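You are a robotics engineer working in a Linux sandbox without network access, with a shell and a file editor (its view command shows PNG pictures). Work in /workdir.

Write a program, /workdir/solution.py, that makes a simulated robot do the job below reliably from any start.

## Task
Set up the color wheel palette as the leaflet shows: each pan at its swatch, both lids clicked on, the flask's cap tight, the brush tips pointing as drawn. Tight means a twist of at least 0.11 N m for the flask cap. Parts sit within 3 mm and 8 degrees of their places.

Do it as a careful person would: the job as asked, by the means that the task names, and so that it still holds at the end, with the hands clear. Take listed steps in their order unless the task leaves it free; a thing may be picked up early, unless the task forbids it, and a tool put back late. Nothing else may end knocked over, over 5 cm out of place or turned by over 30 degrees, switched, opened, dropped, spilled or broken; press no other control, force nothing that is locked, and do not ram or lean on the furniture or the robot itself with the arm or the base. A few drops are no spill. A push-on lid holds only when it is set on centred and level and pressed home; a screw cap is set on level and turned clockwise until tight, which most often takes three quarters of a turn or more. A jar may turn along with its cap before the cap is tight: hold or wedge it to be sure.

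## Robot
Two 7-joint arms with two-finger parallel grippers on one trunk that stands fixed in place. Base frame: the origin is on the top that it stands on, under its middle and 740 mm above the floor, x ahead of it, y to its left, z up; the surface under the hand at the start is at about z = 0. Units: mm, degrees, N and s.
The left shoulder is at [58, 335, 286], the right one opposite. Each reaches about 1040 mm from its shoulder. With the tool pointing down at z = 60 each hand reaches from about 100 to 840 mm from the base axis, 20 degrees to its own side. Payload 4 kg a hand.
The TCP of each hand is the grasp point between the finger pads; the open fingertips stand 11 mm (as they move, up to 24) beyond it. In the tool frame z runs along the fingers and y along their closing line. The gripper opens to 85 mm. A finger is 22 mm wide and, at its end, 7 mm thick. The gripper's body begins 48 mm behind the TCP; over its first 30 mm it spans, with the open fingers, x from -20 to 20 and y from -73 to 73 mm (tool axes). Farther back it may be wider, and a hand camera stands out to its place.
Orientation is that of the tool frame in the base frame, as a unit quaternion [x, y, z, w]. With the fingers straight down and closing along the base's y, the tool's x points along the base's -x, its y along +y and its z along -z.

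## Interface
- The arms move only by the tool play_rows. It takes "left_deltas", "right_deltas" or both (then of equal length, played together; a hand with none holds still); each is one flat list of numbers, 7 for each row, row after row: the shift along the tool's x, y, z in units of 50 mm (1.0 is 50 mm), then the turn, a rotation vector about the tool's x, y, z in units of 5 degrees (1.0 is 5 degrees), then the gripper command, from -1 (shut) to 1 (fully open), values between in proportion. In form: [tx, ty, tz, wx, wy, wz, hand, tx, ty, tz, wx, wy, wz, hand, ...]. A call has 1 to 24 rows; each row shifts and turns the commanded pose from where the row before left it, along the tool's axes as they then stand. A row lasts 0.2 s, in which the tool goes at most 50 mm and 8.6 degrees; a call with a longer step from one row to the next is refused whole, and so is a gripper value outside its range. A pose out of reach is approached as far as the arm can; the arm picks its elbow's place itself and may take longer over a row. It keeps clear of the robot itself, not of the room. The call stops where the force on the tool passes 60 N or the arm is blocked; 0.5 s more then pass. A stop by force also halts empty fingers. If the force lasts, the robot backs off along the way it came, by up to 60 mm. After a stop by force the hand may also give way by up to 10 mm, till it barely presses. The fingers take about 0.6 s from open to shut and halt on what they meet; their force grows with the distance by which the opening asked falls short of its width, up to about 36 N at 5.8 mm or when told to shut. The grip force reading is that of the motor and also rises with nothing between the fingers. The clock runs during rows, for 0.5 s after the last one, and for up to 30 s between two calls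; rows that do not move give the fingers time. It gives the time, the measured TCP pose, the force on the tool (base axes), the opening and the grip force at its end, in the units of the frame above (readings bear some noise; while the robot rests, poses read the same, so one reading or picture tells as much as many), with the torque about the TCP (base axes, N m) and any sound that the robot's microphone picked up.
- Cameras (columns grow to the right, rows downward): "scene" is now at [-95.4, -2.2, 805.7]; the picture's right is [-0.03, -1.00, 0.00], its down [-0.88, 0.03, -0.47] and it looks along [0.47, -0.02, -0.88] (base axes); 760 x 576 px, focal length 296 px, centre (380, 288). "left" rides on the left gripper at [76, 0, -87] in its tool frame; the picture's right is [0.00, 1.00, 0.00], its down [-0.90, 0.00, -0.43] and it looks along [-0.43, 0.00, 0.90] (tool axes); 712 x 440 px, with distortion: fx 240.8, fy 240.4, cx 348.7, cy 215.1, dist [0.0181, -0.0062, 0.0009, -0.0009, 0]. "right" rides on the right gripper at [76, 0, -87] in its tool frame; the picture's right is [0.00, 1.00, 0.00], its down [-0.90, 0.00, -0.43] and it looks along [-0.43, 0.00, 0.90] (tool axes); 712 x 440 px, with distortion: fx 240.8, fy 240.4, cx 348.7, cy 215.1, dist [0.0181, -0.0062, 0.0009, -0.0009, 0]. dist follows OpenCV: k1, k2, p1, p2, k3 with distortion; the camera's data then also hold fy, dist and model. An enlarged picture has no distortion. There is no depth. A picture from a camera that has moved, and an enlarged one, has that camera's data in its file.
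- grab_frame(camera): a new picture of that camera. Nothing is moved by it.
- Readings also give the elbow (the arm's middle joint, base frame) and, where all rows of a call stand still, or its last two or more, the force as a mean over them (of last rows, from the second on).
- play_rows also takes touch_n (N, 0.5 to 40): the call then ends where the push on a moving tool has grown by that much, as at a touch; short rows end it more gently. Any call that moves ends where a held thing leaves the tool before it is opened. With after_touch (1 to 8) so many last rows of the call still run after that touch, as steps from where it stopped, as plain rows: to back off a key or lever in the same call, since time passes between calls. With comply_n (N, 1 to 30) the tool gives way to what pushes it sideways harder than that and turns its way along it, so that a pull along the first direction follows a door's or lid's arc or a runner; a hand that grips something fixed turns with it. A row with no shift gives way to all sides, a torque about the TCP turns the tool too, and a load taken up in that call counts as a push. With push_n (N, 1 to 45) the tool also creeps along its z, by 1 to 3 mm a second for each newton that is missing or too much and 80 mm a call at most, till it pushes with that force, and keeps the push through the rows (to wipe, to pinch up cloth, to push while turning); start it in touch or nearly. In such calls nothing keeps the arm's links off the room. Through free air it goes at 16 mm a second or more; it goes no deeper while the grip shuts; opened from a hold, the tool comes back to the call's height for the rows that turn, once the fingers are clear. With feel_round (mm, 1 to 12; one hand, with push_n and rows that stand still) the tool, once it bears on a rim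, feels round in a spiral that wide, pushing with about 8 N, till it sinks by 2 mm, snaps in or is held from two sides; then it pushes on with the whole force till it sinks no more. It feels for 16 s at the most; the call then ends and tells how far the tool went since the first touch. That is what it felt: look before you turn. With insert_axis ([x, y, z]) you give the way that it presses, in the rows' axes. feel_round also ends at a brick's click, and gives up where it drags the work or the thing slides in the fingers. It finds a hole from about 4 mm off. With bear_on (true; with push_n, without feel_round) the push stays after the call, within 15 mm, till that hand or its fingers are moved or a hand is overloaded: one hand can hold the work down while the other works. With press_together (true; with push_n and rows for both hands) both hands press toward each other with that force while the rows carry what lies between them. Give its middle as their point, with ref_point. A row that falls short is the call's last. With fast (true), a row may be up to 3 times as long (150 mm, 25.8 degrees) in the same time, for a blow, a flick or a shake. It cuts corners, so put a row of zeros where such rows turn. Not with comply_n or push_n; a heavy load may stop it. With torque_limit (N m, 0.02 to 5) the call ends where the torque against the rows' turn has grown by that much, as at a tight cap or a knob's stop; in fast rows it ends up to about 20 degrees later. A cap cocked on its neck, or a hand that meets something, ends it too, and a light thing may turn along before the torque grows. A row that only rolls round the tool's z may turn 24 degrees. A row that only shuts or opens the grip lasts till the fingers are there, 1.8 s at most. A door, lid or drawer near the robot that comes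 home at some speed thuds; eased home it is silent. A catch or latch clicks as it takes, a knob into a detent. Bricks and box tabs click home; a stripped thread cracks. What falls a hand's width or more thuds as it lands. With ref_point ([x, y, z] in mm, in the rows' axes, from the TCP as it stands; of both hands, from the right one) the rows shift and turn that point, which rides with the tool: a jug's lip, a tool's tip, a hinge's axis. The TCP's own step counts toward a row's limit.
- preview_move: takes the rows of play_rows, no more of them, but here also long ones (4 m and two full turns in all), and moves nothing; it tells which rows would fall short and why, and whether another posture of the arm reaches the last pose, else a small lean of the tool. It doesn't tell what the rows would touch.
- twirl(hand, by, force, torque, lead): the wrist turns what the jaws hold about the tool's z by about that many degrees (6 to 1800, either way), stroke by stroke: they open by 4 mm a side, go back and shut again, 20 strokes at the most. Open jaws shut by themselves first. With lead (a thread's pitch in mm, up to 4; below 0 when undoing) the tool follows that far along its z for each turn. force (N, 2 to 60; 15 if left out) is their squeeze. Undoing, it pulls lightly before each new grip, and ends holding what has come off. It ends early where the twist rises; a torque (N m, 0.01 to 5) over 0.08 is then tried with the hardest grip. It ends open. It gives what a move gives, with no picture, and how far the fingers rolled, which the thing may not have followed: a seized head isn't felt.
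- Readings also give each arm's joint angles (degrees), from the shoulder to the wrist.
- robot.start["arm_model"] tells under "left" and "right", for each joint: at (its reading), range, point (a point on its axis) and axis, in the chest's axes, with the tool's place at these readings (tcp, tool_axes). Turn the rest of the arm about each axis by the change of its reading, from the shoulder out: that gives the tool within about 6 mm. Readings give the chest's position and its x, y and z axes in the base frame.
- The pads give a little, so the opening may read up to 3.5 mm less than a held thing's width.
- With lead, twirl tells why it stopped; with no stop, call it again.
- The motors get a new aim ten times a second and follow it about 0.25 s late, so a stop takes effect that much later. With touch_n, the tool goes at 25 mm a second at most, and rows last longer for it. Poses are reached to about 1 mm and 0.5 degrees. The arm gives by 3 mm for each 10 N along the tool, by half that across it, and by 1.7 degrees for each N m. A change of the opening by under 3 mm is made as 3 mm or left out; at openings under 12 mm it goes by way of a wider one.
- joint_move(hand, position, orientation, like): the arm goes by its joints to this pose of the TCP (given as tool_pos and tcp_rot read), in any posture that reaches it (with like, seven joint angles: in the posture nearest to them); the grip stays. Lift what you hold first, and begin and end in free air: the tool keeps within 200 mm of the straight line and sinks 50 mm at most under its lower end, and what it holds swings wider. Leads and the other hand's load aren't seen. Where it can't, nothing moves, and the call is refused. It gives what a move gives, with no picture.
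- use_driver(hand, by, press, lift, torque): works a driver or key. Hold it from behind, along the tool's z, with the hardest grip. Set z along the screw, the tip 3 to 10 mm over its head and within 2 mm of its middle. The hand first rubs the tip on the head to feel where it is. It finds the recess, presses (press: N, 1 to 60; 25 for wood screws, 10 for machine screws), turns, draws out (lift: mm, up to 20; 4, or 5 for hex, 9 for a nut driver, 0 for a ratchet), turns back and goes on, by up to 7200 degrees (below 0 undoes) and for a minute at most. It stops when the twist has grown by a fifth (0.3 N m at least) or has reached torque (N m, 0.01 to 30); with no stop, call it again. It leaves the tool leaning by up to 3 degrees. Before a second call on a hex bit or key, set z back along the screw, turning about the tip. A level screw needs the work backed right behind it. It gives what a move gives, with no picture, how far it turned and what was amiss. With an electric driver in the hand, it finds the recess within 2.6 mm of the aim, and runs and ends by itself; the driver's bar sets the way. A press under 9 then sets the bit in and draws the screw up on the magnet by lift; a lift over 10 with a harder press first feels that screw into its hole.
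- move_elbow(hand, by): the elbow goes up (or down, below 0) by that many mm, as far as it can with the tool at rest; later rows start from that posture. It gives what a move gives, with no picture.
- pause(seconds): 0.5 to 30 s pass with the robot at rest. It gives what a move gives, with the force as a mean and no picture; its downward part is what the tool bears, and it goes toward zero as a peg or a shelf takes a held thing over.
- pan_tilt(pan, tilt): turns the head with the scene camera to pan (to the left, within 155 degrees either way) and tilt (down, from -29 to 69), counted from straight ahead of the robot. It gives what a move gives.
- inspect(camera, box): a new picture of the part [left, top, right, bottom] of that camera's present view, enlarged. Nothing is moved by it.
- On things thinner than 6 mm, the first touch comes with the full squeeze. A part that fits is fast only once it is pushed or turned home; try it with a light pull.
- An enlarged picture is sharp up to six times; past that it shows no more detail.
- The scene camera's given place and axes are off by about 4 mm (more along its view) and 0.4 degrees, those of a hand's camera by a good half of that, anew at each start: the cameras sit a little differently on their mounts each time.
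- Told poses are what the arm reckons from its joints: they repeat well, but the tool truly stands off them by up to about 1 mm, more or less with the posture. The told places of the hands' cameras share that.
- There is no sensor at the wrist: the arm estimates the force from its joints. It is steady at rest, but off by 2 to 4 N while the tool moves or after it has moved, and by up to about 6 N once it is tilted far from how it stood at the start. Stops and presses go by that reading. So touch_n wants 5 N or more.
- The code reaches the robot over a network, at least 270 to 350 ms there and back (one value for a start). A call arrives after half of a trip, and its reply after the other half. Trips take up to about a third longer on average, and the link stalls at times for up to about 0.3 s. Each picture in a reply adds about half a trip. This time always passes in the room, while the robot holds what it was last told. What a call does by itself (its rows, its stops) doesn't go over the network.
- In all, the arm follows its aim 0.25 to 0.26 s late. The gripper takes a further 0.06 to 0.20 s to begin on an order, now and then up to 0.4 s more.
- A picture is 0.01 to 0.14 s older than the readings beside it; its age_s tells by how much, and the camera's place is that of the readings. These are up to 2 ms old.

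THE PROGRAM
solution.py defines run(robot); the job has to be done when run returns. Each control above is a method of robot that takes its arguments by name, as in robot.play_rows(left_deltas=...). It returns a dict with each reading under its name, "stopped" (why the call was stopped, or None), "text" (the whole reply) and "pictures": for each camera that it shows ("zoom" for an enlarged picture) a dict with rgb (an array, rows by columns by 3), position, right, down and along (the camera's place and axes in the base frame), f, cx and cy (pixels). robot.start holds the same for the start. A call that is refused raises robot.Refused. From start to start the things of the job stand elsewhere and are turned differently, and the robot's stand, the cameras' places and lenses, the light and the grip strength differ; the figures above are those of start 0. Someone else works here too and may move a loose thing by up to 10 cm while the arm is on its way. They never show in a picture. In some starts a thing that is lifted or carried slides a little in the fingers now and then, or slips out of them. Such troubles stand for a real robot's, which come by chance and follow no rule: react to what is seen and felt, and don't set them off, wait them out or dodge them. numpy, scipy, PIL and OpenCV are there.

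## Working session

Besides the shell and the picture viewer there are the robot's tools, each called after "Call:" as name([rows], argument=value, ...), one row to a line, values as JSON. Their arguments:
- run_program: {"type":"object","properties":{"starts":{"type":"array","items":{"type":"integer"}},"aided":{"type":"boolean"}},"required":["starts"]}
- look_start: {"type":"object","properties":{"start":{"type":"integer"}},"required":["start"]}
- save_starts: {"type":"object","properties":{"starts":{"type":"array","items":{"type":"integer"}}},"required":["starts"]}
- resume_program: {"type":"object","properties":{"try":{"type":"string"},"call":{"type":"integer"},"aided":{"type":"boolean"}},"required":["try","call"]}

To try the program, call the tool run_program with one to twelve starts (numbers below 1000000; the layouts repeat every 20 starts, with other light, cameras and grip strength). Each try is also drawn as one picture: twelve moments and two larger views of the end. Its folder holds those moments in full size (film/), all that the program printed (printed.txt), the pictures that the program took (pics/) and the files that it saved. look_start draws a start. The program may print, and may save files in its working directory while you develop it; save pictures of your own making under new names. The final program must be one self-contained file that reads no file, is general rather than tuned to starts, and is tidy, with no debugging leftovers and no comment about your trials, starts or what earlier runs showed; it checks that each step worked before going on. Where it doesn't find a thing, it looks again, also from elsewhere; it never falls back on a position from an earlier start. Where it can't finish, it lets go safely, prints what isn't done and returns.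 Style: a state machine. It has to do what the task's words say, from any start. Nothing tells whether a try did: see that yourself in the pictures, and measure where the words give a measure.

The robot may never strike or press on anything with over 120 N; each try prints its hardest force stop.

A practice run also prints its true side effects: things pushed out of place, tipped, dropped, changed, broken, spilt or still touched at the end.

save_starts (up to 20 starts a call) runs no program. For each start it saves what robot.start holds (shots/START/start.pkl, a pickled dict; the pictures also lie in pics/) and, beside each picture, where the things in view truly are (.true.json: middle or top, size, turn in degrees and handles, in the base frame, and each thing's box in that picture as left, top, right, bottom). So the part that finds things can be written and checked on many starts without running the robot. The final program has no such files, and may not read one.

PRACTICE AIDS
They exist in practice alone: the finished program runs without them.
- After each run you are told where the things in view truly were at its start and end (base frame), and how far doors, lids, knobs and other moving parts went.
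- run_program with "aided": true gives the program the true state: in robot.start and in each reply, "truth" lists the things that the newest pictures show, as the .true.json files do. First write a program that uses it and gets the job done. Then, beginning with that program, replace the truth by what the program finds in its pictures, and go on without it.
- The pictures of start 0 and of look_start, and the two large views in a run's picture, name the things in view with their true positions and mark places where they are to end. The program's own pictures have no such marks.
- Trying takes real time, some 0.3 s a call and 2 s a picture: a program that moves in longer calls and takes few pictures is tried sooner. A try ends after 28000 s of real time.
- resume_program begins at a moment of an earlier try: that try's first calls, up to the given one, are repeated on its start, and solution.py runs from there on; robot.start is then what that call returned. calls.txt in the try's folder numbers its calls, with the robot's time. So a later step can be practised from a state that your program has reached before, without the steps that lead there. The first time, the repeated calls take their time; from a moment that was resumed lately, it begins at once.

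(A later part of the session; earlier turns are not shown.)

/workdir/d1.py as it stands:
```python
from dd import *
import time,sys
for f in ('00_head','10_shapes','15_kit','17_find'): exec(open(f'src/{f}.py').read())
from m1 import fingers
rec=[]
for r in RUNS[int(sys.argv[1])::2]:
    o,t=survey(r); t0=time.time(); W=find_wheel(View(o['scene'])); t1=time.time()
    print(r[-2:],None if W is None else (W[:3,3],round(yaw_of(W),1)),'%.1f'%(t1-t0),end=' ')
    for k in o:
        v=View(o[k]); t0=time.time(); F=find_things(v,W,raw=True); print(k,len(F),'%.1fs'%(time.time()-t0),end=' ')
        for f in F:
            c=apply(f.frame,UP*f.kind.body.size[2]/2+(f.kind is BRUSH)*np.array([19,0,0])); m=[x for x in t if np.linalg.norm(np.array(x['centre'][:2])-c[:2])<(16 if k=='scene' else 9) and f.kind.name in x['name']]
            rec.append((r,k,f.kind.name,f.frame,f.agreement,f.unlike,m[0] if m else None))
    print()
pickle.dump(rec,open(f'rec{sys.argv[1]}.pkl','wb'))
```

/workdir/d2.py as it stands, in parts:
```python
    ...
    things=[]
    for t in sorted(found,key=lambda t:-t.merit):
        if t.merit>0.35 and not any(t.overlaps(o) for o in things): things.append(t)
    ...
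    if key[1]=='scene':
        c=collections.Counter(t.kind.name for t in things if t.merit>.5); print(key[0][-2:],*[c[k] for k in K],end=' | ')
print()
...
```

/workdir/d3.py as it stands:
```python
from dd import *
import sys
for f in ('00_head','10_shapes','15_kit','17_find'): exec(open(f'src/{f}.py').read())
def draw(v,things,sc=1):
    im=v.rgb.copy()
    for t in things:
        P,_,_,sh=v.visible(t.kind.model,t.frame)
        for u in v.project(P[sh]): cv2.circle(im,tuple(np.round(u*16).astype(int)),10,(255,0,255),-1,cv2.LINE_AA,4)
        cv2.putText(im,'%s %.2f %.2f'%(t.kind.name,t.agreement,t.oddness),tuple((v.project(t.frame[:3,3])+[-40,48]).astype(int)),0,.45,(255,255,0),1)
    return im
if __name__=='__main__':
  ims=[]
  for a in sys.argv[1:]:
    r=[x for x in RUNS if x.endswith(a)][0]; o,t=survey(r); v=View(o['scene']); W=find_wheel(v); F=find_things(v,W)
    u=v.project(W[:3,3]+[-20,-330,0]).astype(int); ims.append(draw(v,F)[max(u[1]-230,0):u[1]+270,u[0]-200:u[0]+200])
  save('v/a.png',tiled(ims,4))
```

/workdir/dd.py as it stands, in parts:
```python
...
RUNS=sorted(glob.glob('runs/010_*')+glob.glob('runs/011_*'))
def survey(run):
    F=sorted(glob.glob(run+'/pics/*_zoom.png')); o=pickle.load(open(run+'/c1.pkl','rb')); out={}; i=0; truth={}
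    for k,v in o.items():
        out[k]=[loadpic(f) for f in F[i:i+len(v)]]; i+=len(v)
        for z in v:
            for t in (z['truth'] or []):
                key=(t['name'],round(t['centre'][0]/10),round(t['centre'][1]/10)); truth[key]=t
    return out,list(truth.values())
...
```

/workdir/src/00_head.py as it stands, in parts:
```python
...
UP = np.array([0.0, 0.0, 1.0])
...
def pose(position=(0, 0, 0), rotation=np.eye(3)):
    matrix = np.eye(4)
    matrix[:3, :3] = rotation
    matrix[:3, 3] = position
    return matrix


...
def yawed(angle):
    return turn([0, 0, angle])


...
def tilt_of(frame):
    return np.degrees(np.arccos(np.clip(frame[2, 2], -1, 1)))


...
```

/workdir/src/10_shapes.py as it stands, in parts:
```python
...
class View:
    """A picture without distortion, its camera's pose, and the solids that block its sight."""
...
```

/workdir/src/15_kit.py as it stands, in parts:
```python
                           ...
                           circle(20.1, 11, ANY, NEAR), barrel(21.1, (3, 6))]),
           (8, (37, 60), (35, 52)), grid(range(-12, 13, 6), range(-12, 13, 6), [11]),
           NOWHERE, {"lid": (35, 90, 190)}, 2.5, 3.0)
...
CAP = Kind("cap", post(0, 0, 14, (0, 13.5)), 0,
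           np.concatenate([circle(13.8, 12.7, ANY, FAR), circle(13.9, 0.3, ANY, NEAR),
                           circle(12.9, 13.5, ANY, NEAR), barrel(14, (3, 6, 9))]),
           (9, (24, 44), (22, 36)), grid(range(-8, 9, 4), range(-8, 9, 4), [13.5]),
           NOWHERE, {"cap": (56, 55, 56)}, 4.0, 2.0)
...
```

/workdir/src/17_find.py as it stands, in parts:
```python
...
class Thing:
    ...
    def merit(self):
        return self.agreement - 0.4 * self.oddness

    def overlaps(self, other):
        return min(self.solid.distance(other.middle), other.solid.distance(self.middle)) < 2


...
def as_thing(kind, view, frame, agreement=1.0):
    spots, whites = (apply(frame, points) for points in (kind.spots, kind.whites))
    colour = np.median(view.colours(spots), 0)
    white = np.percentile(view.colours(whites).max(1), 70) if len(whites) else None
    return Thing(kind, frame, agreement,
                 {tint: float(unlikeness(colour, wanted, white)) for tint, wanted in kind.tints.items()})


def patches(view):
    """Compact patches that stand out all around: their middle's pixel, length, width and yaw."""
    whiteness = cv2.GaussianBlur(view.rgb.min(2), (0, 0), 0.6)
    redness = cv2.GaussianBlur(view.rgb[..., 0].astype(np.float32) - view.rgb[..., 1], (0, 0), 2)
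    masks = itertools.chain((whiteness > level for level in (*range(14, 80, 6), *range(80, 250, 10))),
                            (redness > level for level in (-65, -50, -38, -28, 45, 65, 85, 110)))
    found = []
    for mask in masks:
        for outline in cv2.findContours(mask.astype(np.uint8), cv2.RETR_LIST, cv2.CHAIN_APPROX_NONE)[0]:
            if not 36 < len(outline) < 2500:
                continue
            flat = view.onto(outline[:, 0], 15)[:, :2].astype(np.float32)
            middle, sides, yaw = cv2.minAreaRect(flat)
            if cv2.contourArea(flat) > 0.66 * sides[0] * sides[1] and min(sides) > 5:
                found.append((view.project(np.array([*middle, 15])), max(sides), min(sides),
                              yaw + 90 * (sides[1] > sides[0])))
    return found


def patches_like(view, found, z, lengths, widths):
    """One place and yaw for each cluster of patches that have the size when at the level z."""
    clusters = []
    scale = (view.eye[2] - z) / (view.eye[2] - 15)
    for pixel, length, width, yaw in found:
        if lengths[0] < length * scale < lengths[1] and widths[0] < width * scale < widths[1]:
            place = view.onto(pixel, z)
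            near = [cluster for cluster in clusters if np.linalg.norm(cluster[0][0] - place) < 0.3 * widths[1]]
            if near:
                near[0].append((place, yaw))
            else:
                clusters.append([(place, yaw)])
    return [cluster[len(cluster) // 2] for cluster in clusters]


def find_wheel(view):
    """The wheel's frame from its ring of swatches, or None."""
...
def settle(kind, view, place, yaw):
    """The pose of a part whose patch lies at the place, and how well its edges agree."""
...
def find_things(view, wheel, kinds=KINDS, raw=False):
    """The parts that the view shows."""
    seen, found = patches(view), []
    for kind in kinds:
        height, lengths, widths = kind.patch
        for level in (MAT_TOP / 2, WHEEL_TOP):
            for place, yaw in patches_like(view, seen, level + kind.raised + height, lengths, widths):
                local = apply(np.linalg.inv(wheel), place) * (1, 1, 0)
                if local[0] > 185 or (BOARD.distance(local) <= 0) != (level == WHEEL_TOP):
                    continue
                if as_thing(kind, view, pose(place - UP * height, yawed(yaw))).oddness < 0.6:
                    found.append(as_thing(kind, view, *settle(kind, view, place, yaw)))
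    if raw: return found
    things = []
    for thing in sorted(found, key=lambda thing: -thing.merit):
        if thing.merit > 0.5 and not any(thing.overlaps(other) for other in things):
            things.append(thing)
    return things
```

View /workdir/v/a.png

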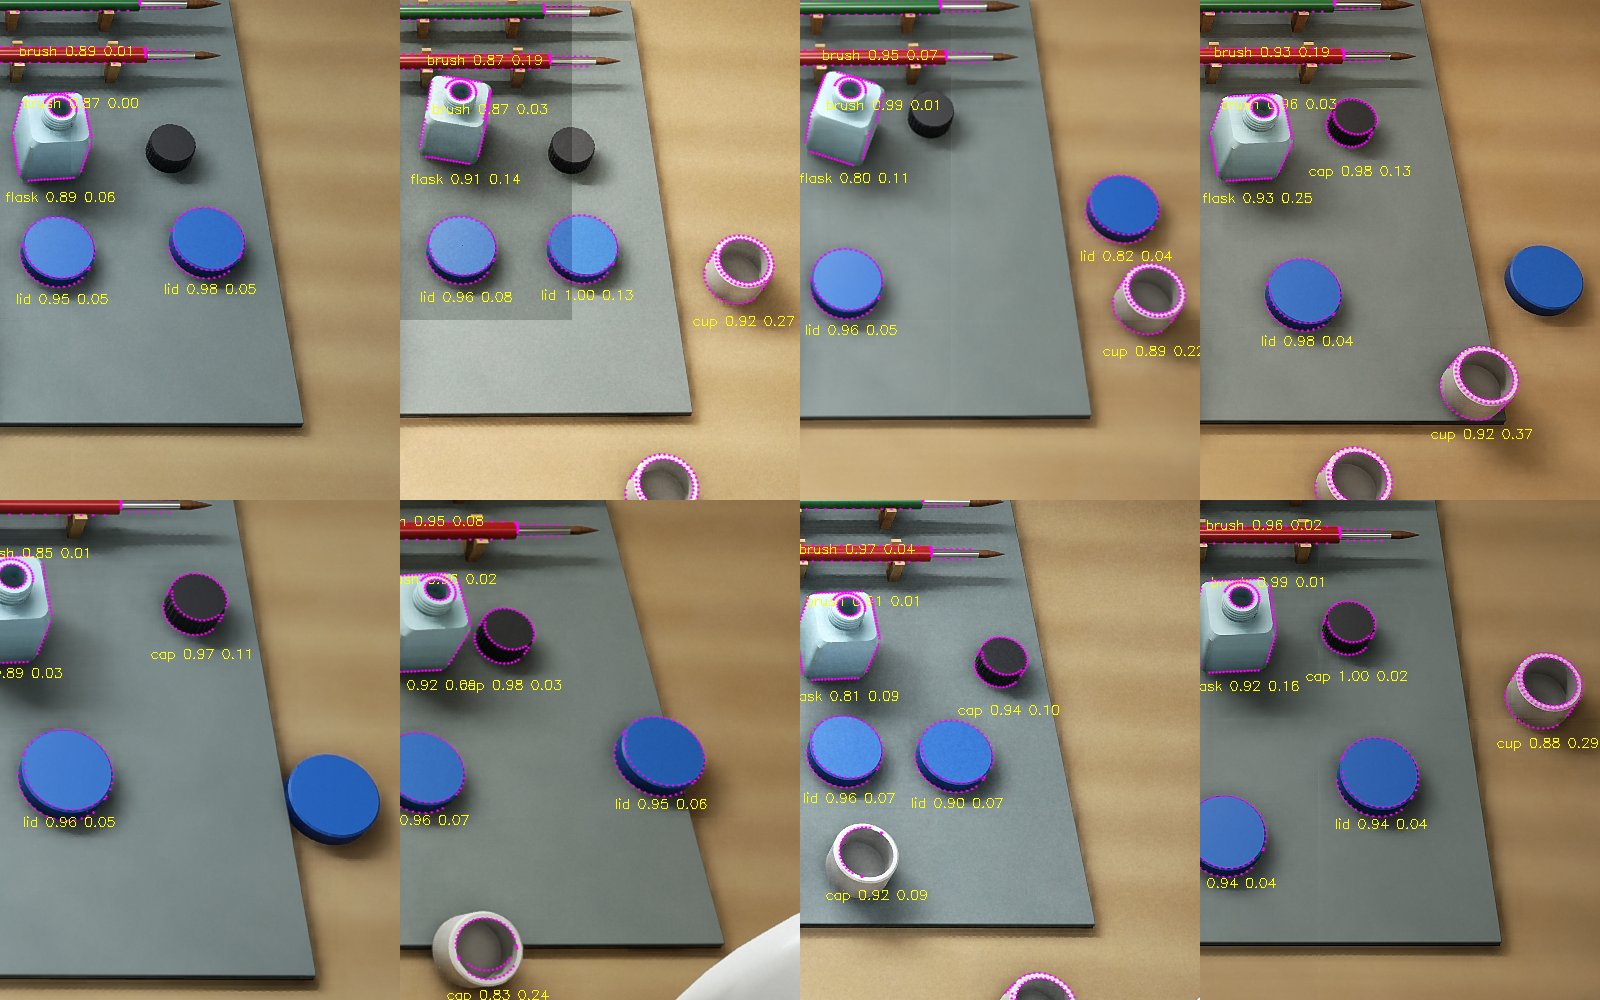

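```bash
cd /workdir && cat > d4.py <<'E'
from d3 import *
for a,k in (('22',CAP),('31',CAP),('35',CAP),('36',LID),('23',LID)):
    r=[x for x in RUNS if x.endswith(a)][0]; o,t=survey(r); v=View(o['scene']); W=find_wheel(v); P=patches(v)
    print(a,[(p.round(),round(as_thing(k,v,pose(p-UP*k.patch[0])).oddness,2),round(settle(k,v,p,y)[1],2)) for p,y in patches_like(v,P,3+k.patch[0],*k.patch[1:]) if p[1]<W[1,3]-250 and p[0]>230 and p[0]<430])
E
python3 d4.py
```

```text
22 []
31 [(array([ 308., -294.,   12.]), 0.33, np.float64(0.79)), (array([ 318., -202.,   12.]), 0.96, np.float64(0.36))]
35 [(array([ 288., -301.,   12.]), 0.17, np.float64(0.67))]
36 [(array([ 294., -404.,   11.]), 0.04, np.float64(0.5)), (array([ 285., -256.,   11.]), 0.04, np.float64(0.98)), (array([ 407., -302.,   11.]), 0.89, np.float64(0.36)), (array([ 239., -350.,   11.]), 0.89, np.float64(0.56)), (array([ 412., -237.,   11.]), 0.52, np.float64(0.56))]
23 [(array([ 238., -324.,   11.]), 0.04, np.float64(0.41)), (array([ 254., -202.,   11.]), 0.05, np.float64(0.96)), (array([ 343., -276.,   11.]), 0.85, np.float64(0.34)), (array([ 311., -187.,   11.]), 0.73, np.float64(0.14))]
```

```bash
cd /workdir && python3 - <<'E'
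s=open('src/17_find.py').read()
s=s.replace('''    masks = itertools.chain((whiteness > level for level in (*range(14, 80, 6), *range(80, 250, 10))),
                            (redness > level for level in (-65, -50, -38, -28, 45, 65, 85, 110)))
''','''    roughness = cv2.morphologyEx(cv2.GaussianBlur(view.rgb, (0, 0), 1), cv2.MORPH_GRADIENT, np.ones((3, 3))).max(2)
    masks = itertools.chain((whiteness > level for level in (*range(14, 80, 6), *range(80, 250, 10))),
                            (redness > level for level in (-65, -50, -38, -28, 45, 65, 85, 110)),
                            (roughness > level for level in (5, 8, 13, 22)))
''')
s=s.replace("< 0.3 * widths[1]]","< 3.5]").replace("return [cluster[len(cluster) // 2] for cluster in clusters]","return [cluster[len(cluster) // 2] for cluster in sorted(clusters, key=len, reverse=True)]")
s=s.replace("return self.agreement - 0.4 * self.oddness","return self.agreement - 0.5 * self.oddness - tilt_of(self.frame) / 300")
s=s.replace('''                if as_thing(kind, view, pose(place - UP * height, yawed(yaw))).oddness < 0.6:
''','''                rough = as_thing(kind, view, pose(place - UP * height, yawed(yaw)))
                if rough.oddness < 0.55 and not any(other.merit > 0.75 and rough.overlaps(other) for other in found):
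''')
s=s.replace("key=lambda thing: -thing.merit):","key=lambda thing: 0.3 * (thing.kind is CAP) - thing.merit):").replace("thing.merit > 0.5 and","thing.merit > 0.55 and")
open('src/17_find.py','w').write(s)
s=open('src/15_kit.py').read()
s=s.replace("(8, (37, 60), (35, 52))","(9, (35, 58), (33, 50))").replace("(9, (24, 44), (22, 36))","(11, (21, 44), (20, 36))")
open('src/15_kit.py','w').write(s)
s=open('d2.py').read()
s=s.replace("key=lambda t:-t.merit):","key=lambda t:.3*(t.kind is CAP)-t.merit):").replace("t.merit>.5)","t.merit>.55)")
open('d2.py','w').write(s)
E
export OMP_NUM_THREADS=1 OPENBLAS_NUM_THREADS=1; (python3 d1.py 0 > d0.txt 2>&1 & python3 d1.py 1 > d1.txt 2>&1; wait); tail -n2 d0.txt; python3 d2.py
```

```text
38 (array([338.89, 117.88,  21.54]), np.float64(0.3)) 0.4 scene 69 2.8s left 40 1.4s left2 28 1.2s right 27 0.9s right2 8 0.2s 
45 (array([342.4 , -78.64,  21.62]), np.float64(-0.1)) 0.5 scene 63 2.9s left 25 1.3s left2 25 1.3s right 37 1.6s right2 13 0.5s 
20 12 2 2 1 1 2 | 22 12 2 2 1 1 2 | 24 12 2 2 1 1 2 | 26 12 2 2 1 1 2 | 28 12 1 2 1 1 2 | 30 12 1 2 1 1 2 | 32 12 2 2 1 1 2 | 34 12 2 2 1 1 2 | 36 12 2 2 1 1 2 | 38 12 2 2 1 2 2 | 45 12 1 2 1 1 2 | 21 11 2 2 1 1 2 | 23 12 2 2 1 1 2 | 25 12 1 2 1 1 2 | 27 11 2 2 1 1 2 | 29 12 2 2 1 1 2 | 31 12 2 2 1 1 2 | 33 12 2 2 1 1 2 | 35 12 2 2 1 1 2 | 37 12 2 2 1 1 2 | 39 12 2 2 1 1 2 | 47 11 2 2 1 1 2 | 
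pan 610 74 [  0   0   2   8  39 252 309] [41 30  3  0  0  0  0]
  low 29left [427. 400.   2.] m0.52 a0.66 gray pan t0; 30scene [168. 295.   3.] m0.57 a0.67 umber pan t9; 29left [426. 294.   4.] m0.61 a0.65 scarlet pan t0;
  false 22scene [380. 151.  23.] m0.55 a0.71 gray pan t8; 21scene [236.  45.  24.] m0.51 a0.73 gray pan t10; 39scene [378.  49.  24.] m0.50 a0.72 gray pan t0; 26left [261. 121.  20.] m0.49 a0.66 gray pan t2; 39scene [410.  81.  24.] m0.49 a0.69 gray pan t3;
  wrong []
  tilt [('30scene', 16, 9), ('34scene', 14, 5), ('30left', 16, 27), ('31left2', 13, 0), ('27left', 13, 0), ('47left', 13, 0), ('31left', 0, 8), ('31left2', 0, 7), ('29left', 0, 15), ('20left', 0, 18), ('26left', 0, 15), ('22left', 0, 18), ('37left', 16, 0), ('31left', 0, 8)]
cup 67 0 [ 0  0  1  5 21 31  9] [0 0 0 0 0 0 0]
  low 25scene [ 206. -325.    4.] m0.59 a0.73 cup t16; 38right [ 239. -120.    1.] m0.66 a0.88 cup t0; 39scene [ 206. -252.    5.] m0.67 a0.89 cup t12;
  false
lid 0 99 [0 0 0 0 0 0 0] [ 1  0  0  0  4 14 80]
  low
  false
flask 45 0 [ 0  0  1  2 18 23  1] [0 0 0 0 0 0 0]
  low 38right [ 382. -118.   -0.] m0.59 a0.73 flask t0; 34right [ 376. -106.    4.] m0.63 a0.79 flask t0; 29right [ 381. -113.    6.] m0.69 a0.75 flask t2;
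  false
cap 0 69 [0 0 0 0 0 0 0] [16  5  1  0  1 16 30]
  low
  false 38scene [410. 162.  23.] m0.55 a0.83 cap t20;
brush 51 55 [ 0  0  0  0  4 10 37] [ 4  8  6  1 10 11 15]
  low 27right [ 447. -131.   13.] m0.72 a0.72 red brush t0; 33scene [ 438. -184.   12.] m0.75 a0.75 red brush t0; 34scene [ 443. -132.   13.] m0.76 a0.78 red brush t0;
  false 24scene [ 491. -247.   15.] m0.99 a0.99 green brush t0; 29scene [ 491. -137.   11.] m0.98 a1.00 green brush t0; 32scene [ 485. -242.   14.] m0.97 a1.00 green brush t0; 32right [ 490. -237.   14.] m0.96 a0.97 green brush t0; 38scene [ 489. -140.   12.] m0.96 a0.99 green brush t0;
```

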